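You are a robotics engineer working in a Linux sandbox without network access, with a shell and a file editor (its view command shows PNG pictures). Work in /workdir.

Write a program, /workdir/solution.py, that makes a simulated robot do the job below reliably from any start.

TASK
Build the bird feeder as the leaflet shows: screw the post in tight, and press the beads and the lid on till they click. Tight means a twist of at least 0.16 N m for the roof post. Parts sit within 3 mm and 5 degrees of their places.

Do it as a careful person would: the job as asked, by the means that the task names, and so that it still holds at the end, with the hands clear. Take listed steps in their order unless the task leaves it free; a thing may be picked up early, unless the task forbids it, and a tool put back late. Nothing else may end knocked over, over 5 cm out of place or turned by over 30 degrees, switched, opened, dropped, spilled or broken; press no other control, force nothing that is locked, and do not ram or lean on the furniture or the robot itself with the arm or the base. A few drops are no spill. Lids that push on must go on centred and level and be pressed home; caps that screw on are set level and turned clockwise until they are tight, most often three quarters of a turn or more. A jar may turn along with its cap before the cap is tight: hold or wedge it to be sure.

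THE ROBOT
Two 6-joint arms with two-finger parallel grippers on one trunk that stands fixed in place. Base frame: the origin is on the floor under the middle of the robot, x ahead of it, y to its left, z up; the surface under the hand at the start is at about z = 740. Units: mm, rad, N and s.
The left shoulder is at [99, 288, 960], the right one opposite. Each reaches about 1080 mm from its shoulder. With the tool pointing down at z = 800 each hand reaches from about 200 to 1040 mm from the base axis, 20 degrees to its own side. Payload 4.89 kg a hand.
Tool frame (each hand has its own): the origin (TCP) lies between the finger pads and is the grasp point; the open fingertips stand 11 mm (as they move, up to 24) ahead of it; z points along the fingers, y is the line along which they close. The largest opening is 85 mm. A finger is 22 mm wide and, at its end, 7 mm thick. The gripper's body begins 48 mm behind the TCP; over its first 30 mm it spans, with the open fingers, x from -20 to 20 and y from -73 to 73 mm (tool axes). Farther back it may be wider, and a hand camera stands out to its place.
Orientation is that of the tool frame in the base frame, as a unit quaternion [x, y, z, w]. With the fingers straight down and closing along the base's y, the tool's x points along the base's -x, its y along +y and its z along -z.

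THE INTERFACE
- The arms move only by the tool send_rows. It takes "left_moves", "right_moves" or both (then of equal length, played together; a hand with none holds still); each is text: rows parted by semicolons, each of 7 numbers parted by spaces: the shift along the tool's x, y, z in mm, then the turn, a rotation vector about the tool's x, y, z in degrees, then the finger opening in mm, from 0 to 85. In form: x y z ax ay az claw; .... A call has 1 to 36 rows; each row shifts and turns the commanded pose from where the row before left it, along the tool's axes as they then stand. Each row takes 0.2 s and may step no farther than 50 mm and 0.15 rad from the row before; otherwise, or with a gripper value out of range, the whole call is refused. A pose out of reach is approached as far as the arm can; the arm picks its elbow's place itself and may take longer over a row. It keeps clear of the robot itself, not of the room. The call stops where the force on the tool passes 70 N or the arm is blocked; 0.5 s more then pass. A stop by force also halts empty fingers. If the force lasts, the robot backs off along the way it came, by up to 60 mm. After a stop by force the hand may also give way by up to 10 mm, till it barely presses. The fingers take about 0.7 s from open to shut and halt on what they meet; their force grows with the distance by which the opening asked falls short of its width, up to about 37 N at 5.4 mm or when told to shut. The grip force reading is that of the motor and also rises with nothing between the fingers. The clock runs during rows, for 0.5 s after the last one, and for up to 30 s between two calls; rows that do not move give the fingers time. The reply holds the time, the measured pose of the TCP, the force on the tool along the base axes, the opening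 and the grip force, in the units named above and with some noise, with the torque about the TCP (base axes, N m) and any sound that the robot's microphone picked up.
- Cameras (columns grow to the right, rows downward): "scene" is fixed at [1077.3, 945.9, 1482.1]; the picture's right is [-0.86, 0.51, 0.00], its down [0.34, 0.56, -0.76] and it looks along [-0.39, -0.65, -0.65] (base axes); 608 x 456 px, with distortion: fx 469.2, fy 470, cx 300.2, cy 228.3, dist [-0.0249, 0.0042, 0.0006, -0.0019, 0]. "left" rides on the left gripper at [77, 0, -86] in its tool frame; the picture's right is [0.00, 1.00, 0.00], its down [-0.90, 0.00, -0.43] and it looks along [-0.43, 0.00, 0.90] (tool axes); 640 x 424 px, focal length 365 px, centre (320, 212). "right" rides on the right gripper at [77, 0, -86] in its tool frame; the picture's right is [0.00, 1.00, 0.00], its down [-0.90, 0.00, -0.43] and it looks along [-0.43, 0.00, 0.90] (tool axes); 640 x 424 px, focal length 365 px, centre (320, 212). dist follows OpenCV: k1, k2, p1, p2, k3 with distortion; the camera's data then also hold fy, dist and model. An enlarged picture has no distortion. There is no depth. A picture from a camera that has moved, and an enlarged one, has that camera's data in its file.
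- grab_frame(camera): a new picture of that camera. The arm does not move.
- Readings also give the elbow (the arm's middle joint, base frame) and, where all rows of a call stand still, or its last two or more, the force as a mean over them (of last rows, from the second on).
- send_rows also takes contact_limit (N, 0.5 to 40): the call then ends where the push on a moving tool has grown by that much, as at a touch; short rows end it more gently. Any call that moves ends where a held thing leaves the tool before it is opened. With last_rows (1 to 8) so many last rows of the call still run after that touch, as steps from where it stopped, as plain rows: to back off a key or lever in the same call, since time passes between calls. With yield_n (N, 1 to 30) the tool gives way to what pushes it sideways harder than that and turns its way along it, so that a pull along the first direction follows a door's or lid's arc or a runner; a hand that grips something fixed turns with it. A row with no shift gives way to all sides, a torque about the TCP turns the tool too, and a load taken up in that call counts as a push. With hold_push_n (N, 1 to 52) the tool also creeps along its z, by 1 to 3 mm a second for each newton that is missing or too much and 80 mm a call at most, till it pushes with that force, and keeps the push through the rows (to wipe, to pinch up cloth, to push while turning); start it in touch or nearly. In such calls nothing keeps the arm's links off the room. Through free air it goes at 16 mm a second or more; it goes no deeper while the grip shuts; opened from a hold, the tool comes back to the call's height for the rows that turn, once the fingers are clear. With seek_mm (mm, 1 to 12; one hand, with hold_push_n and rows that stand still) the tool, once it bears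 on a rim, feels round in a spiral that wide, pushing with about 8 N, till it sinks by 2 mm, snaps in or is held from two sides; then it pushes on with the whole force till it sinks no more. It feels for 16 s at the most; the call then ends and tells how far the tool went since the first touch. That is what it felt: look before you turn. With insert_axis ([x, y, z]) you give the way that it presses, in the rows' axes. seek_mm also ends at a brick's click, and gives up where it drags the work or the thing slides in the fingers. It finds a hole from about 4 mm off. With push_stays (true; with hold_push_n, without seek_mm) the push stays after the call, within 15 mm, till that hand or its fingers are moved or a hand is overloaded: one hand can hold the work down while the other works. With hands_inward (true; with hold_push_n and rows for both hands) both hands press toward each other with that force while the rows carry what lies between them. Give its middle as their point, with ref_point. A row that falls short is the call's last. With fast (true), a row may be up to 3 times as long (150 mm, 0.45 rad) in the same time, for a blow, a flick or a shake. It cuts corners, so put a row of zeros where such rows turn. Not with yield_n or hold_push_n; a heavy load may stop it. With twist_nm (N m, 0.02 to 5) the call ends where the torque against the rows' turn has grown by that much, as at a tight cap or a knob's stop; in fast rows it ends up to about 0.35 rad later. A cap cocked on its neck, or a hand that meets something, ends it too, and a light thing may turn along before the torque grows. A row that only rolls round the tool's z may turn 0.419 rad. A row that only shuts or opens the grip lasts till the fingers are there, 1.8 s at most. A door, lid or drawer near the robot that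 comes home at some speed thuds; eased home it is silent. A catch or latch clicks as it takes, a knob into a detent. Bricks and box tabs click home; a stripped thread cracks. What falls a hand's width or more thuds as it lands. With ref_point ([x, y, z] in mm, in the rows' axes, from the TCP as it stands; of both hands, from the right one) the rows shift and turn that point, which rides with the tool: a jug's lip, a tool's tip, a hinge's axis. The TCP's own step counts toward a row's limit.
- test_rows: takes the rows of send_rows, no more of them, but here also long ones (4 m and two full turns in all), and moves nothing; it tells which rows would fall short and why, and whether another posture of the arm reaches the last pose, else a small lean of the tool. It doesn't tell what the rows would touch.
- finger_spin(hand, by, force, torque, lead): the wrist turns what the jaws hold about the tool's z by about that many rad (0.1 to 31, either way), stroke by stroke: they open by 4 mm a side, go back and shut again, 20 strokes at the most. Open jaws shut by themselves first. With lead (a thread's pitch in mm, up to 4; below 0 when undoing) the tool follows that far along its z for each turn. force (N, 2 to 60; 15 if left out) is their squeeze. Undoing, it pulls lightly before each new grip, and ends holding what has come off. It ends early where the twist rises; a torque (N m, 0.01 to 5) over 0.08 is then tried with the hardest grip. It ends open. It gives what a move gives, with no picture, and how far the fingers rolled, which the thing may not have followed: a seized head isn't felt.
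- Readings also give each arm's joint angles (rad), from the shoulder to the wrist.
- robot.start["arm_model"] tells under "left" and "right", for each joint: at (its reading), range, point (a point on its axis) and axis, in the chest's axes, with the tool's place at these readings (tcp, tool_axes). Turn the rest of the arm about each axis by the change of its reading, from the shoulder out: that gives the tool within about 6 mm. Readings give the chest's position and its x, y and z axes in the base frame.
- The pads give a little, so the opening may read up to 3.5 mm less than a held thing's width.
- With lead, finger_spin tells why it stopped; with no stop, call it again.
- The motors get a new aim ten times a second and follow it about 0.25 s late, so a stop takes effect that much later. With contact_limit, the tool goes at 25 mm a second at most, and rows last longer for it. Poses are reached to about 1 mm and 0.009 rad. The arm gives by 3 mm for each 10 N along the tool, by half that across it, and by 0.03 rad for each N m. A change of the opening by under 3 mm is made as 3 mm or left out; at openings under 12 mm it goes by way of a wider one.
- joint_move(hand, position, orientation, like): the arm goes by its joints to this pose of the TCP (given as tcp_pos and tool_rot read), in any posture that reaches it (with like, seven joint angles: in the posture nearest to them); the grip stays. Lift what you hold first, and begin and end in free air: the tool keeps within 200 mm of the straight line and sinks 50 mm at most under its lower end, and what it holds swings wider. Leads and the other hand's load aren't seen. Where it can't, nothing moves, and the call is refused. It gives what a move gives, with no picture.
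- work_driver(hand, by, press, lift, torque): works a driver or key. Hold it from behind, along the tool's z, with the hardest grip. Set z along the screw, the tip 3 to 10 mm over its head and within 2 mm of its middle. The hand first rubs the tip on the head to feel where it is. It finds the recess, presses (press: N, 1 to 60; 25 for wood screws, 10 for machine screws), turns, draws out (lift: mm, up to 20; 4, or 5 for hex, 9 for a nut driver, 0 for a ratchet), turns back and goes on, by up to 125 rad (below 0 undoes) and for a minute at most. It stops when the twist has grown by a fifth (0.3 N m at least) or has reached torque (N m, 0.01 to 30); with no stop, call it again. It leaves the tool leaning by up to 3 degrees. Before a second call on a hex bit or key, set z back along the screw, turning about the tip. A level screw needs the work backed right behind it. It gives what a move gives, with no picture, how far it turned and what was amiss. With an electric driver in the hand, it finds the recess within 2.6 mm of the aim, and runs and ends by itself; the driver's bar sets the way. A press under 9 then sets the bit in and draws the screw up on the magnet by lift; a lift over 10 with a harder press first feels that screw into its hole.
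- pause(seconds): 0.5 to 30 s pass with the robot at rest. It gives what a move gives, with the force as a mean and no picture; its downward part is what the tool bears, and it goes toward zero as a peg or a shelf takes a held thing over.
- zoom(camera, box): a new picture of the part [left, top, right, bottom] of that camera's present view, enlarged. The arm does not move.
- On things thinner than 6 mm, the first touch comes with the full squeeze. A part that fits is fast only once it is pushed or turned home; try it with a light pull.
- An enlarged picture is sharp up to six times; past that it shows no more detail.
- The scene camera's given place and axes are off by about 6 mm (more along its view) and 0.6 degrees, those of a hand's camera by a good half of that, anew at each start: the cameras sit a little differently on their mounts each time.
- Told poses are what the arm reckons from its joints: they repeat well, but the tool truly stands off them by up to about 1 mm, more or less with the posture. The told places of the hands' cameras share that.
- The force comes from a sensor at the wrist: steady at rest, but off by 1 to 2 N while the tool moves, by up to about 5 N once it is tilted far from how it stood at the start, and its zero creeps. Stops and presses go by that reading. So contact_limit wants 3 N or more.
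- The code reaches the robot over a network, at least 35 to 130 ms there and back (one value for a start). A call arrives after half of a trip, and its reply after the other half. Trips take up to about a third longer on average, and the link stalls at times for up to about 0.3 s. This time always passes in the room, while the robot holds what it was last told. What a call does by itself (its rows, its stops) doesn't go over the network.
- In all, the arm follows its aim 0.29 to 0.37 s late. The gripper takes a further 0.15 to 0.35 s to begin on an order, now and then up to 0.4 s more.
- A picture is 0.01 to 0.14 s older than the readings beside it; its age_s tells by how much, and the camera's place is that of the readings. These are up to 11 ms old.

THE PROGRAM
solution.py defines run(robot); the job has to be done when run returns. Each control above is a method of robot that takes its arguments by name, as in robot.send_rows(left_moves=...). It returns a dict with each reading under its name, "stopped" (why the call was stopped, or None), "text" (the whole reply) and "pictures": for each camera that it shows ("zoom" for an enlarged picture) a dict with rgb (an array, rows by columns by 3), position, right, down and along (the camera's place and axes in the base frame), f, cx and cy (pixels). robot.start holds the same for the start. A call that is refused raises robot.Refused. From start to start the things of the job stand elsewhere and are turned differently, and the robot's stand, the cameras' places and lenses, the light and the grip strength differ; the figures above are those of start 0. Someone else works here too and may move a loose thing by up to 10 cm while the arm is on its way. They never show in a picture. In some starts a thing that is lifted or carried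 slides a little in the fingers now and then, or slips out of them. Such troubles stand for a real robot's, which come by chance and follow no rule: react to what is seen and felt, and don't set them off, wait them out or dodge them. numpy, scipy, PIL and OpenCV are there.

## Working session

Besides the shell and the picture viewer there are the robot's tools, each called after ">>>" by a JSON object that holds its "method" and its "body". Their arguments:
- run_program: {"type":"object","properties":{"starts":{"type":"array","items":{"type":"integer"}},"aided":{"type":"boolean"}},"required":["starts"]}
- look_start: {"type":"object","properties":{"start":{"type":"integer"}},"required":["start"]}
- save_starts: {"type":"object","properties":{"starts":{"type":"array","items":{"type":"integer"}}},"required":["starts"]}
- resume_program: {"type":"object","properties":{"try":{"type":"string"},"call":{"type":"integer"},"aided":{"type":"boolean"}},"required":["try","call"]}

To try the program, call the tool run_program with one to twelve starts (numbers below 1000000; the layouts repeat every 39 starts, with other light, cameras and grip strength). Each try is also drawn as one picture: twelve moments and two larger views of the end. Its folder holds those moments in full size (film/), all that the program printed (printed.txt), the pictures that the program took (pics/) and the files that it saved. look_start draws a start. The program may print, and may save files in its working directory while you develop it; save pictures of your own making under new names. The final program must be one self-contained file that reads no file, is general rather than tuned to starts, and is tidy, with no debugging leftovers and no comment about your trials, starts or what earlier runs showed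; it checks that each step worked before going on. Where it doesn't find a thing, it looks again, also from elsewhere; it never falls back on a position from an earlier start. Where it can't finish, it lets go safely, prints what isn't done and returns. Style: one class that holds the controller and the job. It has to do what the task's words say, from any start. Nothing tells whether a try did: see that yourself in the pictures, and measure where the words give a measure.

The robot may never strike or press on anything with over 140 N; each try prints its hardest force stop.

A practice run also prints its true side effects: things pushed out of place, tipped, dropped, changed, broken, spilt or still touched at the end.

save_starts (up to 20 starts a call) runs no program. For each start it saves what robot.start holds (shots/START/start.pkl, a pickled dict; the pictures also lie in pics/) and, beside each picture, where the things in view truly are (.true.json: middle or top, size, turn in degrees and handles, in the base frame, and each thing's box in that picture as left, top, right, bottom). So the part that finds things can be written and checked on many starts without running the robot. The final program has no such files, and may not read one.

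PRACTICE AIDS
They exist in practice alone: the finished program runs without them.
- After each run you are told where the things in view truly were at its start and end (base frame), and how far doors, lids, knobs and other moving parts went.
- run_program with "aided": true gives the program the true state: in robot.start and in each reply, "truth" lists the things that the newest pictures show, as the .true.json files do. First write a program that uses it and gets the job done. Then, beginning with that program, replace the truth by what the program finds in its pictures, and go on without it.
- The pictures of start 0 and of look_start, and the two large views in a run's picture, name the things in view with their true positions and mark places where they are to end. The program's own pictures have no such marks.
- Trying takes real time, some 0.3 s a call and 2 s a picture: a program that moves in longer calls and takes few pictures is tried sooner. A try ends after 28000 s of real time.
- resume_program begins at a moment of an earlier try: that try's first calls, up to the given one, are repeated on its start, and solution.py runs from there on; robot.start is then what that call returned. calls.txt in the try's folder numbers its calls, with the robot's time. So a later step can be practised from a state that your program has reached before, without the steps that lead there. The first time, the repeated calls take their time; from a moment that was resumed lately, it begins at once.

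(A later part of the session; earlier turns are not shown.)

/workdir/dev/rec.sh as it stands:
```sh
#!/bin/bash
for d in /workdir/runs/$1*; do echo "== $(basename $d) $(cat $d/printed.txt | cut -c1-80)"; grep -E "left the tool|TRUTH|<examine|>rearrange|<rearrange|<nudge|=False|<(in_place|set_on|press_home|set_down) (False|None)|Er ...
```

>>> {"method": "run_program", "body": {"starts": [2,11,15,16], "aided": true}}

```text
start 2: the program ran to its end; ended at 1861 s after 604 calls; force stops 0; side effects: none; picture: runs/026_start2/film.png
truly, at the start (base frame, mm): feeder board middle [657.0, 93.0, 780.0], turned -52.0 degrees; seed cup middle [723.0, 384.0, 763.0], turned 130.0 degrees; seed cup middle [889.0, 561.0, 763.0], turned 123.0 degrees; thread spool middle [718.0, 215.0, 754.0], turned 52.0 degrees; thread spool middle [563.0, 308.0, 754.0], turned -107.0 degrees; thread spool middle [453.0, 147.0, 754.0], turned 29.0 degrees; thread spool middle [565.0, -118.0, 754.0], turned -138.0 degrees; long rail middle [582.0, -4.0, 746.0], turned -46.0 degrees; long rail middle [500.0, 21.0, 746.0], turned 138.0 degrees; short rail middle [465.0, -60.0, 746.0], turned -6.0 degrees; short rail middle [581.0, -200.0, 746.0], turned -46.0 degrees; roof post middle [667.0, 258.0, 807.0], turned -111.0 degrees; wooden bead middle [802.0, 218.0, 751.0], turned 168.0 degrees; wooden bead middle [764.0, 298.0, 751.0], turned 54.0 degrees; wooden bead middle [373.0, 91.0, 751.0], turned -139.0 degrees; wooden bead middle [310.0, 2.0, 751.0], turned 110.0 degrees
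truly, at the end (base frame, mm): feeder board middle [658.0, 93.0, 780.0], turned -52.0 degrees; seed cup middle [631.0, 130.0, 774.0], turned -168.0 degrees; seed cup middle [687.0, 57.0, 774.0], turned -94.0 degrees; thread spool middle [650.0, 194.0, 772.0], turned 75.0 degrees; thread spool middle [667.0, -8.0, 772.0], turned -45.0 degrees; thread spool middle [754.0, 60.0, 772.0], turned -180.0 degrees; thread spool middle [562.0, 126.0, 772.0], turned -151.0 degrees; long rail middle [614.0, 59.0, 792.0], turned -52.0 degrees; long rail middle [702.0, 127.0, 792.0], turned 128.0 degrees; short rail middle [594.0, 193.0, 764.0], turned -33.0 degrees; short rail middle [581.0, -200.0, 746.0], turned -46.0 degrees; roof post middle [658.0, 93.0, 826.0], turned -35.0 degrees; wooden bead middle [802.0, 218.0, 751.0], turned 168.0 degrees; wooden bead middle [764.0, 298.0, 751.0], turned 54.0 degrees; wooden bead middle [373.0, 91.0, 751.0], turned -139.0 degrees; wooden bead middle [310.0, 2.0, 751.0], turned 110.0 degrees
Stopped: a short rail is not to be seen. Not fitted: short rail, bead, lid.

start 11: the program ran to its end; ended at 2381 s after 777 calls; force stops 0; side effects: none; picture: runs/026_start11/film.png
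truly, at the start (base frame, mm): feeder board middle [675.0, 161.0, 780.0], turned 17.0 degrees; seed cup middle [717.0, 431.0, 763.0], turned -119.0 degrees; seed cup middle [914.0, 189.0, 763.0], turned 125.0 degrees; thread spool middle [442.0, 71.0, 754.0], turned 73.0 degrees; thread spool middle [387.0, 46.0, 754.0], turned 168.0 degrees; thread spool middle [320.0, 54.0, 754.0], turned -42.0 degrees; thread spool middle [501.0, -207.0, 754.0], turned -110.0 degrees; long rail middle [571.0, 37.0, 746.0], turned -42.0 degrees; long rail middle [552.0, -37.0, 746.0], turned -39.0 degrees; short rail middle [530.0, -92.0, 746.0], turned -45.0 degrees; short rail middle [501.0, -131.0, 746.0], turned -41.0 degrees; roof post middle [792.0, 324.0, 754.0], turned 19.0 degrees; wooden bead middle [573.0, 299.0, 751.0], turned -132.0 degrees; wooden bead middle [813.0, 460.0, 751.0], turned 22.0 degrees; wooden bead middle [378.0, 142.0, 751.0], turned 49.0 degrees; wooden bead middle [339.0, -11.0, 751.0], turned -59.0 degrees
truly, at the end (base frame, mm): feeder board middle [674.0, 158.0, 780.0], turned 19.0 degrees; seed cup middle [718.0, 172.0, 774.0], turned -71.0 degrees; seed cup middle [631.0, 143.0, 774.0], turned 114.0 degrees; thread spool middle [576.0, 182.0, 772.0], turned 46.0 degrees; thread spool middle [736.0, 237.0, 772.0], turned 70.0 degrees; thread spool middle [773.0, 134.0, 772.0], turned -70.0 degrees; thread spool middle [612.0, 77.0, 772.0], turned 101.0 degrees; long rail middle [656.0, 210.0, 792.0], turned 19.0 degrees; long rail middle [692.0, 106.0, 792.0], turned 19.0 degrees; short rail middle [594.0, 130.0, 804.0], turned -71.0 degrees; short rail middle [755.0, 185.0, 804.0], turned -71.0 degrees; roof post middle [674.0, 158.0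, 826.0], turned 151.0 degrees; wooden bead middle [612.0, 78.0, 823.0], turned 171.0 degrees; wooden bead middle [813.0, 460.0, 751.0], turned 22.0 degrees; wooden bead middle [378.0, 142.0, 751.0], turned 49.0 degrees; wooden bead middle [339.0, -11.0, 751.0], turned -59.0 degrees
Stopped: a bead is not to be seen. Not fitted: bead, lid.

start 15: the program ran to its end; ended at 2217 s after 758 calls; force stops 1, the hardest at 70 N; side effects: bf bead2 on the floor; picture: runs/026_start15/film.png
truly, at the start (base frame, mm): feeder board middle [788.0, 256.0, 780.0], turned -34.0 degrees; seed cup middle [885.0, 511.0, 763.0], turned 119.0 degrees; seed cup middle [956.0, 599.0, 763.0], turned 132.0 degrees; thread spool middle [638.0, 166.0, 754.0], turned -104.0 degrees; thread spool middle [529.0, -2.0, 754.0], turned -180.0 degrees; thread spool middle [547.0, -76.0, 754.0], turned -51.0 degrees; thread spool middle [392.0, 53.0, 754.0], turned 154.0 degrees; long rail middle [631.0, 78.0, 746.0], turned -46.0 degrees; long rail middle [704.0, -49.0, 746.0], turned -45.0 degrees; short rail middle [563.0, 84.0, 746.0], turned 130.0 degrees; short rail middle [634.0, -56.0, 746.0], turned -51.0 degrees; roof post middle [739.0, 434.0, 807.0], turned 130.0 degrees; wooden bead middle [824.0, 426.0, 751.0], turned 131.0 degrees; wooden bead middle [683.0, 140.0, 751.0], turned -72.0 degrees; wooden bead middle [436.0, 25.0, 751.0], turned -172.0 degrees; wooden bead middle [423.0, 122.0, 751.0], turned -13.0 degrees
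truly, at the end (base frame, mm): feeder board middle [787.0, 255.0, 780.0], turned -36.0 degrees; seed cup middle [750.0, 283.0, 774.0], turned 96.0 degrees; seed cup middle [825.0, 229.0, 774.0], turned -129.0 degrees; thread spool middle [686.0, 260.0, 772.0], turned -64.0 degrees; thread spool middle [888.0, 250.0, 772.0], turned -118.0 degrees; thread spool middle [825.0, 161.0, 772.0], turned 62.0 degrees; thread spool middle [751.0, 350.0, 772.0], turned -90.0 degrees; long rail middle [756.0, 210.0, 792.0], turned -36.0 degrees; long rail middle [819.0, 300.0, 792.0], turned -35.0 degrees; short rail middle [718.0, 305.0, 804.0], turned -126.0 degrees; short rail middle [856.0, 206.0, 804.0], turned 55.0 degrees; roof post middle [787.0, 255.0, 826.0], turned 119.0 degrees; wooden bead middle [750.0, 350.0, 821.0], turned 170.0 degrees; wooden bead middle [686.0, 260.0, 821.0], turned -36.0 degrees; wooden bead middle [698.0, -251.0, 11.0], turned -87.0 degrees; wooden bead middle [888.0, 250.0, 821.0], turned 91.0 degrees
Stopped: a bead is not to be seen. Not fitted: bead, lid.

start 16: the program ran to its end; ended at 865 s after 299 calls; force stops 0; side effects: none; picture: runs/026_start16/film.png
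truly, at the start (base frame, mm): feeder board middle [685.0, 221.0, 780.0], turned -137.0 degrees; seed cup middle [782.0, 444.0, 763.0], turned -89.0 degrees; seed cup middle [675.0, 467.0, 763.0], turned -63.0 degrees; thread spool middle [414.0, 56.0, 754.0], turned -139.0 degrees; thread spool middle [541.0, 359.0, 754.0], turned -56.0 degrees; thread spool middle [467.0, 195.0, 754.0], turned 163.0 degrees; thread spool middle [625.0, -143.0, 754.0], turned 62.0 degrees; long rail middle [594.0, 85.0, 746.0], turned -55.0 degrees; long rail middle [558.0, 36.0, 746.0], turned -48.0 degrees; short rail middle [513.0, -6.0, 746.0], turned 121.0 degrees; short rail middle [312.0, 125.0, 746.0], turned -145.0 degrees; roof post middle [560.0, 302.0, 754.0], turned 124.0 degrees; wooden bead middle [881.0, 640.0, 751.0], turned -79.0 degrees; wooden bead middle [656.0, 348.0, 751.0], turned 44.0 degrees; wooden bead middle [468.0, 129.0, 751.0], turned 135.0 degrees; wooden bead middle [755.0, 353.0, 751.0], turned 114.0 degrees
truly, at the end (base frame, mm): feeder board middle [686.0, 222.0, 780.0], turned -137.0 degrees; seed cup middle [653.0, 190.0, 774.0], turned -91.0 degrees; seed cup middle [718.0, 375.0, 763.0], turned 94.0 degrees; thread spool middle [414.0, 56.0, 754.0], turned -139.0 degrees; thread spool middle [541.0, 359.0, 754.0], turned -56.0 degrees; thread spool middle [467.0, 195.0, 754.0], turned 163.0 degrees; thread spool middle [625.0, -143.0, 754.0], turned 62.0 degrees; long rail middle [594.0, 85.0, 746.0], turned -55.0 degrees; long rail middle [558.0, 36.0, 746.0], turned -48.0 degrees; short rail middle [513.0, -6.0, 746.0], turned 121.0 degrees; short rail middle [312.0, 125.0, 746.0], turned -145.0 degrees; roof post middle [686.0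, 222.0, 826.0], turned 164.0 degrees; wooden bead middle [881.0, 640.0, 751.0], turned -79.0 degrees; wooden bead middle [656.0, 348.0, 751.0], turned 44.0 degrees; wooden bead middle [468.0, 129.0, 751.0], turned 135.0 degrees; wooden bead middle [755.0, 353.0, 751.0], turned 114.0 degrees
Stopped: a cup is not to be seen. Not fitted: cup, spool, long rail, short rail, bead, lid.
```

```bash
cd /workdir; dev/rec.sh 026
```

```text
== 026_start11 Stopped: a bead is not to be seen. Not fitted: bead, lid.

>rearrange post<765.2 387.0 756.4 y-67.8 t91.3>
<rearrange True #39 3.6s
DROP post at [829. 282. 887.]
<set_on None #46 0.4s
ex True #54 post [762, 327, 756] t90 19.0s T post, [762, 328, 754], 90, 49)]
>rearrange post<813.2 283.5 756.1 y-220.4 t90.4>
<rearrange True #68 3.9s
ex True #74 post [628, 282, 808] t0 16.4s T post, [628, 283, 807], 0, 154)]
DROP cup at [813. 264. 821.]
<set_on None #160 1.2s
ex True #168 cup [792, 314, 761] t78 4.8s T cup, [792, 314, 761], 78, -164)]
>rearrange cup<801.4 293.1 756.7 y-246.3 t78.0>
<rearrange True #183 3.2s
ex True #189 cup [669, 302, 763] t0 4.6s T cup, [668, 302, 763], 0, 56)]
DROP cup at [721. 176. 832.]
<set_on None #197 1.4s
ex False #267 9.4s T cup, [719, 173, 774], 0, -75)]
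ex True #288 cup [718, 174, 781] t0 8.6s T cup, [719, 173, 774], 0, -75)]
DROP spool at [387.  45. 807.]
<set_on None #322 0.4s
ex True #330 spool [385, 46, 754] t0 1.9s T spool, [385, 46, 754], 0, 178), (spool, [320, 54, 754], 0, -42)]
DROP spool at [631.   5. 829.]
<set_on None #337 0.4s
ex True #345 spool [585, -5, 754] t0 2.0s T spool, [585, -5, 754], 0, -175)]
ex True #366 spool [320, 53, 754] t0 2.0s T spool, [320, 54, 754], 0, -42)]
DROP spool at [ 501. -207.  808.]
<set_on None #387 0.4s
ex True #395 spool [525, -191, 753] t90 2.1s T spool, [524, -191, 752], 90, -53)]
>rearrange spool<513.2 -199.4 753.1 y36.3 t90.2>
DROP spool at [ 534. -185.  828.]
<set_down False #402 0.6s
<rearrange False #402 1.4s
ex True #410 spool [524, -192, 753] t90 2.0s T spool, [524, -191, 752], 90, -53)]
>rearrange spool<512.4 -199.9 753.0 y36.4 t90.0>
<rearrange True #427 2.7s
ex True #433 spool [408, 61, 754] t0 2.2s T spool, [408, 62, 754], 0, -8)]
ex True #453 long rail [572, 36, 746] t0 14.3s T long rail, [572, 37, 746], 0, -42), (long rail, [552, -37, 746], 0, -39)]
DROP long rail at [564. 187. 910.]
<set_on None #460 1.0s
ex True #468 long rail [500, 153, 746] t0 13.8s T long rail, [499, 154, 746], 0, -49)]
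ex True #491 long rail [552, -38, 746] t0 13.4s T long rail, [552, -37, 746], 0, -39), (short rail, [530, -92, 746], 0, -45)]
DROP long rail at [687.  44. 881.]
<set_on None #498 0.3s
ex True #506 long rail [632, 31, 746] t0 12.9s T long rail, [632, 31, 746], 0, -9)]
ex False #525 12.9s T short rail, [530, -92, 746], 0, -45), (short rail, [501, -130, 746], 0, -41)]
ex True #531 short rail [530, -93, 746] t0 13.5s T short rail, [530, -92, 746], 0, -45), (short rail, [501, -130, 746], 0, -41)]
ex True #554 short rail [501, -131, 746] t0 11.9s T short rail, [501, -130, 746], 0, -41)]
ex True #574 bead [573, 298, 751] t0 5.4s T bead, [573, 299, 751], 0, -132)]
DROP bead at [611.  78. 929.]
<set_on None #582 0.3s
ex False #590 2.0s T bead, [612, 78, 823], 0, 171)]
ex False #600 8.0s T bead, [612, 78, 823], 0, 171)]
ex False #614 4.6s T bead, [612, 78, 823], 0, 171)]
ex False #622 9.5s T bead, [612, 78, 823], 0, 171)]
ex False #630 9.2s T bead, [612, 78, 823], 0, 171)]
ex False #641 5.0s T bead, [612, 78, 823], 0, 171)]
ex False #658 9.9s T ]
ex False #668 11.7s T bead, [612, 78, 823], 0, 171)]
ex False #677 10.5s T ]
ex False #685 8.5s T bead, [612, 78, 823], 0, 171)]
ex False #697 11.4s T bead, [612, 78, 823], 0, 171)]
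ex False #707 10.7s T bead, [612, 78, 823], 0, 171)]
ex False #716 5.9s T bead, [612, 78, 823], 0, 171)]
ex False #732 5.8s T ]
ex False #740 5.1s T ]
ex False #757 5.5s T bead, [612, 78, 823], 0, 171)]
ex False #767 5.3s T ]
ex False #777 5.2s T ]
== 026_start15 Stopped: a bead is not to be seen. Not fitted: bead, lid.

DROP spool at [527.  -1. 807.]
<set_on None #144 0.4s
ex True #152 spool [526, 0, 754] t0 2.2s T spool, [528, 1, 754], 0, -179), (spool, [547, -76, 754], 0, -51)]
ex True #172 spool [545, -76, 754] t0 2.4s T spool, [547, -76, 754], 0, -51)]
DROP spool at [750. 349. 894.]
<set_on None #197 0.3s
ex True #206 spool [749, 349, 772] t0 3.9s T spool, [750, 350, 772], 0, -94)]
DROP spool at [751. 351. 861.]
<set_on None #213 0.0s
ex True #222 spool [749, 350, 772] t0 4.0s T spool, [750, 351, 772], 0, -81)]
DROP spool at [751. 352. 861.]
<set_on None #229 0.1s
ex True #238 spool [749, 349, 772] t0 4.5s T spool, [750, 350, 772], 0, -84)]
ex True #257 long rail [630, 77, 746] t0 15.4s T long rail, [631, 78, 746], 0, -46), (short rail, [563, 84, 746], 0, 130)]
DROP long rail at [654. 146. 880.]
<set_on None #264 0.3s
ex True #272 long rail [674, 108, 749] t89 15.0s T long rail, [676, 109, 749], 90, -37)]
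>rearrange long rail<670.6 103.3 749.2 y-210.3 t89.1>
<rearrange None #272 0.0s
>rearrange bead<681.1 139.7 740.0 y0.0 t0.0>
<rearrange True #287 3.0s
>rearrange long rail<671.1 102.6 749.2 y-210.3 t89.1>
<rearrange None #287 0.0s
<nudge True #292 0.1s
ex False #300 12.4s T long rail, [692, 129, 749], 90, -37)]
ex True #310 long rail [691, 129, 750] t84 12.3s T long rail, [692, 129, 749], 90, -37)]
>rearrange long rail<687.4 124.2 749.0 y-216.8 t84.3>
<rearrange None #310 0.0s
<nudge True #315 0.0s
ex True #323 long rail [704, 148, 750] t86 12.6s T long rail, [705, 149, 749], 90, -35)]
>rearrange long rail<701.0 143.6 749.2 y-213.2 t85.8>
<rearrange None #323 0.0s
<nudge True #328 0.0s
ex False #336 12.9s T long rail, [693, 131, 746], 0, -35)]
ex True #342 long rail [692, 131, 746] t0 12.0s T long rail, [693, 131, 746], 0, -35)]
ex False #378 13.5s T short rail, [563, 84, 746], 0, 130)]
ex False #386 13.4s T short rail, [563, 84, 746], 0, 130)]
ex True #420 short rail [549, 98, 746] t0 14.2s T short rail, [563, 84, 746], 0, 130)]
DROP short rail at [548. 100. 808.]
<set_on None #429 0.6s
ex False #437 13.7s T short rail, [562, 84, 746], 0, 130)]
ex False #443 13.7s T short rail, [562, 84, 746], 0, 130)]
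ex True #477 short rail [549, 98, 746] t0 13.4s T short rail, [562, 84, 746], 0, 130)]
ex True #498 short rail [633, -56, 746] t0 13.5s T short rail, [634, -56, 746], 0, -51)]
#503 l t1558 n3  p[619.2, -39.5, 808.8] F[1.3, -0.2, 0.1] T-0.03 o0.0 stops so far: 1, the hardest at 70 N | stopped in 
ex True #513 short rail [631, -56, 746] t0 12.4s T short rail, [633, -56, 746], 0, -50)]
ex True #535 bead [823, 424, 751] t0 5.4s T bead, [824, 426, 751], 0, 131)]
ex True #564 bead [880, 494, 751] t0 5.2s T bead, [881, 496, 751], 0, -101)]
DROP bead at [864. 460. 881.]
<set_on None #571 0.2s
ex True #579 bead [880, 495, 751] t0 5.4s T bead, [881, 496, 751], 0, -91)]
DROP bead at [846. 428. 883.]
<set_on None #586 0.2s
ex True #594 bead [858, 451, 751] t0 5.6s T bead, [859, 452, 751], 0, -75)]
DROP bead at [422. 122. 868.]
<set_on None #621 0.3s
ex True #629 bead [421, 121, 751] t0 5.3s T bead, [423, 122, 751], 0, -21)]
DROP bead at [443. 121. 934.]
<set_on None #636 0.3s
ex True #644 bead [422, 122, 751] t0 5.4s T bead, [424, 122, 751], 0, 8)]
ex True #670 bead [435, 24, 751] t0 5.7s T bead, [436, 25, 751], 0, -172)]
#676 l t2029 n36  p[507, 23, 809.1] F[0.6, 0, 0.3] T0.01 o0.0 stops so far: 1, the hardest at 70 N | stopped in row 8 (l
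<set_on None #676 0.3s
== 026_start16 Stopped: a cup is not to be seen. Not fitted: cup, spool, long rail, short rail,

>rearrange post<515.9 261.4 756.4 y35.2 t91.3>
<rearrange True #41 4.0s
DROP cup at [672. 467. 831.]
<set_on None #132 0.7s
ex True #140 cup [689, 437, 761] t77 4.7s T cup, [688, 437, 761], 78, -59)]
>rearrange cup<680.1 457.9 756.3 y-66.8 t77.5>
DROP cup at [694. 431. 857.]
<set_down False #147 0.2s
<rearrange False #147 1.2s
ex False #191 9.2s T ]
ex False #261 5.2s T cup, [718, 375, 763], 180, 94)]
ex False #273 5.2s T cup, [718, 375, 763], 180, 94)]
ex False #283 5.4s T cup, [718, 375, 763], 180, 94)]
== 026_start2 Stopped: a short rail is not to be seen. Not fitted: short rail, bead, lid.

DROP post at [531. 252. 887.]
<set_on None #34 0.6s
ex True #42 post [478, 195, 763] t84 18.0s T post, [481, 191, 754], 90, 138)]
>rearrange post<525.9 241.3 755.9 y-135.9 t83.8>
<rearrange True #59 5.3s
ex True #65 post [801, 472, 808] t0 17.0s T post, [800, 472, 807], 0, -7)]
DROP cup at [719. 383. 830.]
<set_on None #134 0.5s
ex True #142 cup [725, 366, 761] t78 5.3s T cup, [725, 366, 761], 78, 169)]
>rearrange cup<722.5 388.2 756.3 y-82.5 t78.0>
<rearrange True #157 3.4s
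ex True #163 cup [864, 472, 763] t0 4.9s T cup, [864, 472, 763], 0, -131)]
DROP cup at [886. 560. 832.]
<set_on None #185 0.9s
ex False #201 5.0s T cup, [907, 654, 765], 174, -147)]
ex False #211 5.2s T cup, [907, 654, 765], 174, -147)]
ex True #219 cup [909, 655, 763] t180 5.1s T cup, [907, 654, 765], 174, -147)]
>rearrange cup<908.7 654.8 786.0 y0.0 t180.0>
<rearrange True #233 4.5s
ex True #239 cup [668, 333, 761] t78 5.3s T cup, [668, 333, 761], 78, -11)]
>rearrange cup<687.2 344.6 756.3 y-147.7 t78.0>
<rearrange True #253 3.3s
ex True #259 cup [841, 491, 763] t0 5.4s T cup, [841, 491, 763], 0, -176)]
DROP spool at [579. 133. 880.]
<set_on None #281 0.4s
ex True #289 spool [493, 191, 753] t90 1.9s T spool, [493, 191, 752], 90, 98)]
>rearrange spool<507.1 192.9 753.0 y-171.9 t90.0>
DROP spool at [479. 189. 866.]
<set_down False #296 0.5s
<rearrange False #296 1.6s
ex True #304 spool [493, 191, 753] t90 2.0s T spool, [493, 191, 752], 90, 98)]
>rearrange spool<479.6 189.1 753.1 y7.6 t90.1>
<rearrange True #321 2.6s
ex True #341 spool [424, 109, 754] t0 2.0s
ex True #364 spool [563, 308, 754] t0 1.9s
ex True #384 spool [801, 490, 754] t0 2.2s
DROP long rail at [551.  30. 881.]
<set_on None #408 0.1s
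ex True #416 long rail [582, -1, 746] t0 13.0s T long rail, [582, -1, 746], 0, -63), (long rail, [500, 21, 746], 0, 138)]
DROP long rail at [595.  85. 896.]
<set_on None #423 0.1s
ex True #431 long rail [616, 60, 791] t1 40.0s T long rail, [615, 59, 792], 0, -52)]
ex True #450 long rail [500, 20, 746] t0 13.8s T long rail, [500, 21, 746], 0, 138), (short rail, [465, -60, 746], 0, -6)]
DROP short rail at [589. 146. 880.]
<set_on None #470 0.5s
ex False #478 12.4s T short rail, [594, 193, 764], 94, -33)]
ex False #490 12.1s T short rail, [594, 193, 764], 94, -33)]
ex True #504 short rail [569, 211, 764] t87 24.4s T short rail, [594, 193, 764], 94, -33)]
>rearrange short rail<565.6 206.4 763.7 y72.3 t86.8>
<rearrange None #504 0.0s
<nudge True #509 0.0s
ex False #526 22.5s T long rail, [702, 127, 792], 0, 128), (short rail, [594, 193, 764], 94, -33)]
ex False #540 21.9s T short rail, [594, 193, 764], 94, -33)]
```

```bash
cd /workdir; awk '/#49[6-9] |#50[0-5] /,/#505 /' runs/026_start15/log.txt | head -24 | cut -c1-330; echo ...; awk '/#670 /,/#678 /' runs/026_start15/log.txt | cut -c1-330
```

```text
  #496 zoom
  #497 l t1532 n36  p[671.6, -33.8, 884.1] F[0.5, -0.7, 0.7] T-0.02 o84.8 stops so far: 1, the hardest at 70 N
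  #498 zoom
 <examine True #498 short rail [633, -56, 746] t0 (13.5s)
 TRUTH [('short rail', [634.0, -56.0, 746.0], 0, -51.0)]
 >mount_part short rail<632.6 -56.5 740.0 y-231.0 t0.0>
  >fetch left short rail<632.6 -56.5 740.0 y-231.0 t0.0> f [35]
   >plan left short rail<632.6 -56.5 740.0 y-231.0 t0.0> [<855.4 206.4 798.0 y-125.1 t0.0>] [35]
   <plan [<632.6 -56.5 740.0 y-51.0 t0.0>,<-21.7 0.0 28.2 y0.0 t170.0>] #498 (0.1s)
   >park
   #499 l t1551 n20  p[618.4, -39.7, 823.0] F[0.9, 0.2, 0.3] T0.0 o28.4 stops so far: 1, the hardest at 70 N
   #500 grab_frame
   #501 l t1555 n11 {'contact_limit': 6} p[619.1, -39.4, 768.2] F[1.4, 0.0, 0.3] T-0.02 o28.1 stops so far: 1, the hardest at 70 N
   #502 l t1557 n1  p[619.1, -39.4, 768.3] F[1.5, 0.0, 0.9] T-0.04 o18.1 stops so far: 1, the hardest at 70 N
   #503 l t1558 n3  p[619.2, -39.5, 808.8] F[1.3, -0.2, 0.1] T-0.03 o0.0 stops so far: 1, the hardest at 70 N | stopped in row 3 (left hand): the held thing left the tool; the commanded pose is now the measured one
   >lose_held
    >forget short rail<632.8 -56.7 780.6 y-51.4 t0.3>
   <lose_held None #503 (0.0s)
   #504 l t1559 n1  p[619.1, -39.5, 808.8] F[1.3, -0.2, 0.5] T-0.03 o28.1 stops so far: 1, the hardest at 70 N
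   #505 l t1561 n4  p[618.6, -39.3, 863.4] F[1.2, 0.2, 0.1] T-0.03 o28.1 stops so far: 1, the hardest at 70 N
  <fetch False #505 (0.6s)
 <mount_part False #505 (0.6s)
 <put_away None #505 (0.0s)
  <find_fallen False #505 (0.0s)
...
  #670 zoom
 <examine True #670 bead [435, 24, 751] t0 (5.7s)
 TRUTH [('wooden bead', [436.0, 25.0, 751.0], 0, -172.0)]
 >mount_part bead<434.8 24.5 740.0 y0.0 t0.0>
  >fetch left bead<434.8 24.5 740.0 y0.0 t0.0> f [21]
   >plan left bead<434.8 24.5 740.0 y0.0 t0.0> [<823.1 160.5 810.0 y-215.7 t0.0>] [21]
   <plan [<434.8 24.5 740.0 y-30.0 t0.0>,<-0.0 0.0 27.0 y0.0 t180.0>] #670 (0.2s)
   >park
   #671 l t2020 n23  p[434.3, 24.8, 822.6] F[1.6, -0.1, 0.2] T0.02 o31.6 stops so far: 1, the hardest at 70 N
   #672 grab_frame
   #673 l t2023 n12 {'contact_limit': 6} p[434.6, 24.4, 766.4] F[1.7, 0.2, 0.0] T0.02 o31.6 stops so far: 1, the hardest at 70 N
   #674 l t2025 n1  p[434.7, 24.5, 766.5] F[1.4, 0.3, 0.3] T0.03 o21.6 stops so far: 1, the hardest at 70 N
   #675 l t2026 n3  p[434.6, 24.5, 806.8] F[1.9, 0.1, -0.3] T0.0 o21.6 stops so far: 1, the hardest at 70 N
  <fetch True #675 (0.5s)
  >set_on bead<434.4 25.1 740.0 y-30.0 t0.0>
   >take_aim <-85.0 55.0 70.0 y-90.0 t0.0> 22.00
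    #676 l t2029 n36  p[507.0, 23.0, 809.1] F[0.6, 0.0, 0.3] T0.01 o0.0 stops so far: 1, the hardest at 70 N | stopped in row 8 (left hand): the held thing left the tool; the commanded pose is now the measured one
    >lose_held
     >forget bead<506.3 23.1 782.7 y-16.6 t0.5>
    <lose_held None #676 (0.0s)
   <take_aim False board<786.2 254.7 740.0 y-215.7 t0.0> (0.2s)
  <set_on None #676 (0.3s)
 <mount_part False #676 (0.8s)
 >put_away
 <put_away None #676 (0.0s)
 >search f
  >find_fallen bead
  <find_fallen False #676 (0.0s)
  >overlook [506.31, 23.06, 740.0] 0 480
   >park
   #677 l t2032 n15  p[392.2, 124.5, 1081.8] F[1.9, 0.5, -0.1] T-0.02 o84.8 heard: thud | stops so far: 1, the hardest at 70 N
   #678 grab_frame
```

```bash
cd /workdir; ls; ls dev; wc -l src/*.py; cat dev/hook.py; ls runs 2>/dev/null | tail -5
```

```text
build.py
dev
dump.py
mont.py
pics
runs
shots
solution.py
src
start0
tmp
__pycache__
at.py
base0.py
data.py
drops.py
dropstat.py
ed.py
extract.py
feeder.py
fit0.py
harness.py
hook.py
hook_drop.py
hook_drops22.py
kin.py
lg.sh
m_board.py
m_lathe.py
m_leaf.py
m_lid.py
m_prof.py
mkresume.py
pic.py
rec.sh
replay.py
show.py
summ.py
t_bead.py
t_bead2.py
t_board.py
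t_close.py
t_clue.py
t_col.py
t_det.py
t_geo.py
t_held.py
t_held2.py
t_look.py
t_ov.py
t_prof.py
t_x.py
x7.npy
  339 src/p1_geometry.py
  575 src/p2_vision.py
  450 src/p3_job.py
  450 src/p4_work.py
 1814 total
SEED=2; PROB={'spool':.5,'bead':.6,'cup':.5,'long rail':.6,'short rail':.6,'post':.3,'lid':.7}
exec(open('/workdir/dev/hook_drop.py').read())
025_start2
026_start11
026_start15
026_start16
026_start2
```

```bash
cd /workdir; cat src/p1_geometry.py
```

```text
"""Builds the bird feeder: post, cups, spools, long rails, short rails, beads, lid.

Lengths are in mm. A pose is a 4 x 4 matrix in the base frame. A part's own frame has its
origin in the middle of its underside, z up, and x along its length.
"""
from functools import lru_cache
from itertools import combinations, permutations, product
from types import SimpleNamespace

import cv2
import numpy as np
from scipy.spatial import ConvexHull
from scipy.spatial.transform import Rotation

DEG = np.pi / 180
TABLE = 740.0
MIRROR = {"left": np.array([1.0, 1.0, 1.0]), "right": np.array([1.0, -1.0, 1.0])}

# The left arm; the right one is its mirror image.
ARM_BASE = np.array([60.0, 420.0, 960.0])
UPPER_ARM, FOREARM, WRIST_SIDE, WRIST_LINK, TOOL_LENGTH = 425.0, 392.0, 134.0, 100.0, 242.0
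JOINT_LOW = np.array([-2.8, -1.5, 0.3, -1.0, 0.4, -2.95])
JOINT_HIGH = np.array([2.8, 1.85, 2.75, 4.6, 2.75, 2.95])
CAMERA = np.array([[0, -0.903, -0.429, 77], [1, 0, 0, 0], [0, -0.429, 0.903, -86], [0, 0, 0, 1]])
PICTURE, FOCAL = np.array([640, 424]), 365.0

# Turned parts: (radius, height) from the foot up, and the corners that show as rings.
PROFILES = {
    "post": ([(0, 0), (16, 0), (16, 8), (10, 16), (9, 30), (12.5, 60), (14, 85), (14, 108),
              (10, 118), (10, 125), (4.7, 125), (4.7, 133), (3, 135), (0, 135)], (10,)),
    "cup": ([(0, 0), (15.5, 0), (17, 1.5), (17, 9), (14, 12), (21, 21), (23.7, 36), (23.7, 41),
             (24, 46), (21.8, 46), (0, 46)], (6, 7, 8, 9)),
    "spool": ([(0, 0), (3.6, 0), (13, 0), (13, 3), (12.2, 5), (12.2, 23), (13, 25), (13, 28),
               (3.6, 28), (0, 28)], (1, 4, 7, 8)),
    "bead": ([(0, 0), (7.3, 0), (9, 2), (11, 8), (11, 14), (9, 19), (5, 22), (0, 22)], (1,)),
    "lid": ([(0, 0), (85, 0), (85, 2.3), (83, 4), (60, 13.5), (35, 20), (12, 23), (12, 28),
             (15, 36), (15, 45), (11, 48), (0, 48)], (6,)),
}
# The tilts in degrees at which a part may lie when it has toppled or leans on something.
RESTS = {"post": (91.3, 84, 99), "cup": (78, 180), "spool": (90,), "bead": (93, 132, 180),
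         "long rail": (5, 10, 17, 90), "short rail": (7, 14, 22, 90), "lid": (8, 16, 25, 35, 44)}
BOXES = {"board": (210, 150, 18), "long rail": (202, 18, 12), "short rail": (142, 18, 12)}
RAIL_HOLES = {"long rail": 85.0, "short rail": 55.0}
DOWELS = [(85.0, 55.0), (-85.0, 55.0), (-85.0, -55.0), (85.0, -55.0)]
POCKETS = [(46.5, 0.0), (-46.5, 0.0)]
BOARD_TOP, DOWEL_TOP, STUD_TOP = 18.0, 80.0, 30.0
LEAFLET_WIDTH, LEAFLET_HEIGHT, LEAFLET_SLOPE = 434.0, 266.0, np.tan(30 * DEG)

# The leaflet's steps, each with its parts' places on the board as (x, y, z, heading).
STEPS = {
    "post": [(0, 0, 18, 0)],
    "cup": [(*pocket, 11, 0) for pocket in POCKETS],
    "spool": [(*dowel, 18, 0) for dowel in DOWELS],
    "long rail": [(0, 55, 46, 0), (0, -55, 46, 0)],
    "short rail": [(85, 0, 58, np.pi / 2), (-85, 0, 58, np.pi / 2)],
    "bead": [(*dowel, 70, 0) for dowel in DOWELS],
    "lid": [(0, 0, 143, 0)],
}
# The height over the table at which a part meets its peg or pocket, and how far above its
# final place it stops before it is screwed or pressed home.
ENTRY = {"post": (STUD_TOP, 5), "cup": (BOARD_TOP, 0), "spool": (DOWEL_TOP, 0),
         "long rail": (DOWEL_TOP, 0), "short rail": (DOWEL_TOP, 0), "bead": (DOWEL_TOP, 1.6),
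         "lid": (153, 2)}
# Where the pads take a part: its width there, that height, and the lowest the fingers may go.
HOLDS = {"post": (28, 97, 84), "cup": (48, 41, 28), "spool": (26, 17, 3.5), "bead": (22, 11, 3),
         "long rail": (18, 7, 2.5), "short rail": (18, 7, 2.5), "lid": (30, 40, 25)}
LEANS = (0, 10, -10, 20, -20, 28, 35)
PLAY = 10       # the fingers open so much wider than a part
HOVER = 55      # the height from which a part is looked at before it is taken
CARRY = 40      # the height at which it is carried where nothing is in the way
TIGHT = 0.26    # N m; the task asks for at least 0.16
LEAD = 0.2      # how far the post sinks for each radian


# ---------------------------------------------------------------- poses and the arm

def frame(x=0.0, y=0.0, z=0.0, rx=0.0, ry=0.0, rz=0.0):
    """The pose with this shift and this rotation vector."""
    pose = np.eye(4)
    pose[:3, :3] = cv2.Rodrigues(np.array([rx, ry, rz], float))[0]
    pose[:3, 3] = x, y, z
    return pose


def apply(pose, points):
    return points @ pose[:3, :3].T + pose[:3, 3]


def inverse(pose):
    return np.linalg.inv(pose)


def raised(pose, by):
    return frame(z=by) @ pose


def turn_of(pose):
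    return Rotation.from_matrix(pose[:3, :3]).as_rotvec()


def distance(a, b):
    """How far apart two poses are on the plan."""
    return np.hypot(*(a[:2, 3] - b[:2, 3]))


def upright(pose):
    return pose[2, 2] > 0.7


def on_side(pose):
    return abs(pose[2, 2]) < 0.7


def unit(vectors):
    return vectors / (np.linalg.norm(vectors, axis=-1, keepdims=True) + 1e-12)


def pointing(place, yaw=0.0, lean=0.0):
    """A tool that points down and faces along yaw, its fingers leaning forward by lean."""
    return frame(*place, rz=yaw) @ frame(ry=np.pi - lean)


def between(start, end, count):
    """Poses along the straight line after start and up to end."""
    shift, turn = end[:3, 3] - start[:3, 3], turn_of(inverse(start) @ end)
    return [frame(*shift * k) @ start @ frame(0, 0, 0, *turn * k)
            for k in np.arange(1, count + 1) / count]


def strides(start, end, step):
    """How many rows it takes from start to end, at so many mm a row."""
    change = inverse(start) @ end
    return max(np.linalg.norm(change[:3, 3]) / step, np.linalg.norm(turn_of(change)) / 0.13)


def straight(start, end, step):
    return between(start, end, int(strides(start, end, step)) + 1)


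def halved(poses):
    """The poses with those half way between them."""
    return poses[:1] + [pose for pair in zip(poses, poses[1:]) for pose in between(*pair, 2)]


def joints_for(hand, tool):
    """The joint angles for a tool pose, or None where it is out of easy reach."""
    x, z, place = (tool[:3, i] * MIRROR[hand] for i in (0, 2, 3))
    wrist = place - TOOL_LENGTH * z - ARM_BASE
    radius = np.hypot(wrist[0], wrist[1])
    if radius < 1.3 * WRIST_SIDE:
        return None
    heading = np.arctan2(wrist[1], wrist[0]) + np.arcsin(WRIST_SIDE / radius)
    ahead = np.array([np.cos(heading), np.sin(heading), 0.0])
    pitch = np.arctan2(z @ ahead, -z[2])
    link = ahead * np.cos(pitch) + [0, 0, np.sin(pitch)]
    end = wrist - WRIST_LINK * link
    out, up = end @ ahead, end[2]
    bend = (out**2 + up**2 - UPPER_ARM**2 - FOREARM**2) / (2 * UPPER_ARM * FOREARM)
    if abs(bend) > 1:
        return None
    elbow = np.arccos(bend)
    shoulder = np.arctan2(out, up) - np.arctan2(FOREARM * np.sin(elbow), UPPER_ARM + FOREARM * bend)
    swing = np.arccos(np.clip(z[0] * ahead[1] - z[1] * ahead[0], -1, 1))
    roll = np.arctan2(np.linalg.det([z, link, x]), -link @ x)
    joints = np.array([-heading, shoulder, elbow, shoulder + elbow + pitch, swing, roll])
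    return joints if np.all((joints > JOINT_LOW) & (joints < JOINT_HIGH)) else None


def arm_at(hand, joints):
    """The tool pose at these joint angles, and points along the forearm and the wrist."""
    heading, shoulder, elbow, wrist, swing, roll = joints * [-1, 1, 1, 1, 1, 1]
    ahead = np.array([np.cos(heading), np.sin(heading), 0.0])
    side, up = np.array([-ahead[1], ahead[0], 0.0]), np.array([0.0, 0.0, 1.0])
    slope, pitch = shoulder + elbow, wrist - shoulder - elbow
    middle = ARM_BASE + UPPER_ARM * (np.sin(shoulder) * ahead + np.cos(shoulder) * up)
    end = middle + FOREARM * (np.sin(slope) * ahead + np.cos(slope) * up)
    link = np.cos(pitch) * ahead + np.sin(pitch) * up
    centre = end - WRIST_SIDE * side + WRIST_LINK * link
    z = np.sin(swing) * (np.sin(pitch) * ahead - np.cos(pitch) * up) - np.cos(swing) * side
    x = np.sin(roll) * np.cross(z, link) - np.cos(roll) * link
    x, z, place = np.array([x, z, centre + TOOL_LENGTH * z]) * MIRROR[hand]
    tool = np.eye(4)
    tool[:3] = np.column_stack([x, np.cross(z, x), z, place])
    spine = [(middle + end) / 2, (middle + 3 * end) / 4, end, end - WRIST_SIDE / 2 * side,
             end - WRIST_SIDE * side, centre]
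    return tool, np.array(spine) * MIRROR[hand]


def by_joints(hand, start, end):
    """Poses after start and up to end on the way along which all joints turn evenly."""
    first, last = joints_for(hand, start), joints_for(hand, end)
    count = int(strides(start, end, 40)) + 1
    while True:
        poses = [arm_at(hand, joints)[0] for joints in np.linspace(first, last, count + 1)]
        worst = max(strides(*pair, 45) for pair in zip(poses, poses[1:]))
        if worst <= 1:
            return poses[1:]
        count = int(count * worst) + 1


def within_reach(hand, tool, inward):
    """The pose drawn toward the arm's base by inward mm, or by as many more as it takes."""
    toward = unit((ARM_BASE * MIRROR[hand] - tool[:3, 3]) * [1, 1, 0])
    for by in range(inward, inward + 300, 20):
        if joints_for(hand, frame(*toward * by) @ tool) is not None:
            return frame(*toward * by) @ tool
    return None


# ---------------------------------------------------------------- shapes

def block(xs, ys, zs):
    return np.array(list(product(xs, ys, zs)), float)


def turned(profile, x=0.0, y=0.0, sides=12):
    angles = np.arange(sides) * 2 * np.pi / sides
    return np.array([(x + r * np.cos(a), y + r * np.sin(a), z) for r, z in profile for a in angles])


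def fingertip(opening):
    """How far the fingertips stand ahead of the TCP."""
    return np.sqrt(57.15**2 - (opening / 2 - 5.1) ** 2) - 32.85


@lru_cache(None)
def pieces(kind, opening=0):
    """A thing, or the gripper at some opening, as the corners of convex pieces."""
    if kind == "gripper":
        half, tip = opening / 2, fingertip(opening)
        pad = [(half, tip), (half + 7, tip), (half + 14, tip - 38), (half, tip - 38)]
        links = [(half, tip - 38), (half + 14, tip - 32), (half + 32, tip - 48),
                 (62 + opening / 8, -62), (62 + opening / 8, -90), (8, -90)]
        fingers = [np.array([(x, side * y, z) for y, z in shape for x in (-width, width)])
                   for shape, width in ((pad, 11), (links, 20)) for side in (1, -1)]
        return fingers + [block((-20, 20), (-38, 38), (-100, -48)),
                          block((-52, -30), (-14, 14), (-122, -87)),
                          block((64, 102), (-22, 22), (-118, -78)),
                          turned([(40, -200), (40, -100)])]
    if kind == "leaflet":
        back, half = LEAFLET_HEIGHT * LEAFLET_SLOPE, LEAFLET_WIDTH / 2
        return [np.array([(x, y, z) for y in (-half, half)
                          for x, z in ((0, 0), (back, LEAFLET_HEIGHT), (back + 20, 0))])]
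    if kind in BOXES:
        length, width, height = BOXES[kind]
        found = [block((-length / 2, length / 2), (-width / 2, width / 2), (0, height))]
        if kind == "board":
            found += [turned([(3.2, BOARD_TOP), (3.2, DOWEL_TOP)], *dowel, 6) for dowel in DOWELS]
        return found
    profile = PROFILES[kind][0]
    cuts = {"post": (1, 4, 9, 12), "lid": (1, 6, 10)}.get(kind, (1, len(profile) - 2))
    return [turned(profile[a:b + 1], sides=24 if kind == "lid" else 12)
            for a, b in zip(cuts, cuts[1:])]


def height_of(kind):
    return BOXES[kind][2] if kind in BOXES else PROFILES[kind][0][-1][1]


def middle_of(kind, pose):
    return apply(pose, np.array([0, 0, height_of(kind) / 2]))


def size_of(kind):
    return np.ptp(np.vstack(pieces(kind)), axis=0).max()


def lowest(kind, pose):
    """How high over the table a thing's lowest point is."""
    return apply(pose, np.vstack(pieces(kind)))[:, 2].min() - TABLE


def resting(kind, spot, tilt=0.0, heading=0.0, level=0.0):
    """A part with its middle over spot and its top tilted towards heading, lying on a level.
    A toppled rail stands on its long edge."""
    turn = frame(rx=tilt * DEG) if kind in BOXES and tilt == 90 else frame(ry=tilt * DEG)
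    pose = frame(*spot[:2], rz=heading) @ turn @ frame(z=-height_of(kind) / 2)
    return raised(pose, level - lowest(kind, pose))


def faces(corners):
    """The outward planes (normal, offset) round a convex piece."""
    return np.unique(ConvexHull(corners).equations.round(5), axis=0)


@lru_cache(None)
def hulls(kind, opening=0):
    return [faces(piece) for piece in pieces(kind, opening)]


@lru_cache(None)
def skin(kind, opening=0):
    """Points spread over the surface of a thing or of the gripper."""
    found = []
    for piece in pieces(kind, opening):
        points = [piece]
        for triangle in piece[ConvexHull(piece).simplices]:
            n = int(np.ptp(triangle, axis=0).max() / 6) + 1
            points.append([np.array([i, j, n - i - j]) @ triangle / n
                           for i in range(n + 1) for j in range(n + 1 - i)])
        points = np.vstack(points)
        cell = np.clip(np.ptp(piece, axis=0).max() / 7, 5, 12)
        found.append(points[np.unique(np.floor(points / cell), axis=0, return_index=True)[1]])
    return np.vstack(found)


def columns(kind, pose):
    """A thing's pieces drawn down to the table: what is clear of them may rise straight up."""
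    found = []
    for piece in pieces(kind):
        corners = apply(pose, piece)
        corners = np.vstack([corners, corners * [1, 1, 0] + [0, 0, TABLE - 50]])
        found.append((corners.min(0), corners.max(0), faces(corners)))
    return found


def gaps(points, obstacles, within):
    """The distances from the points to those obstacles that come within so many mm of them."""
    low, high = points.min(0) - within, points.max(0) + within
    found = [within]
    for first, last, planes in obstacles:
        if (first < high).all() and (last > low).all():
            near = points[((points > first - within) & (points < last + within)).all(1)]
            if len(near):
                found.append(min((near @ planes[:, :3].T + planes[:, 3]).max(1).min(), within))
    return np.array(found)


def shaded(points, eye, solids, margin):
    """Which of the points lie behind one of the convex solids, grown by margin."""
    hidden = np.zeros(len(points), bool)
    for planes in solids:
        at_eye = planes[:, :3] @ eye + planes[:, 3] - margin
        change = (points - eye) @ planes[:, :3].T + 1e-9
        crossing = -at_eye / change
        enters = np.where(change < 0, crossing, 0).max(1)
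        leaves = np.where(change > 0, crossing, 1).min(1)
        hidden |= np.maximum(enters, 0) < np.minimum(leaves, 1)
    return hidden
```

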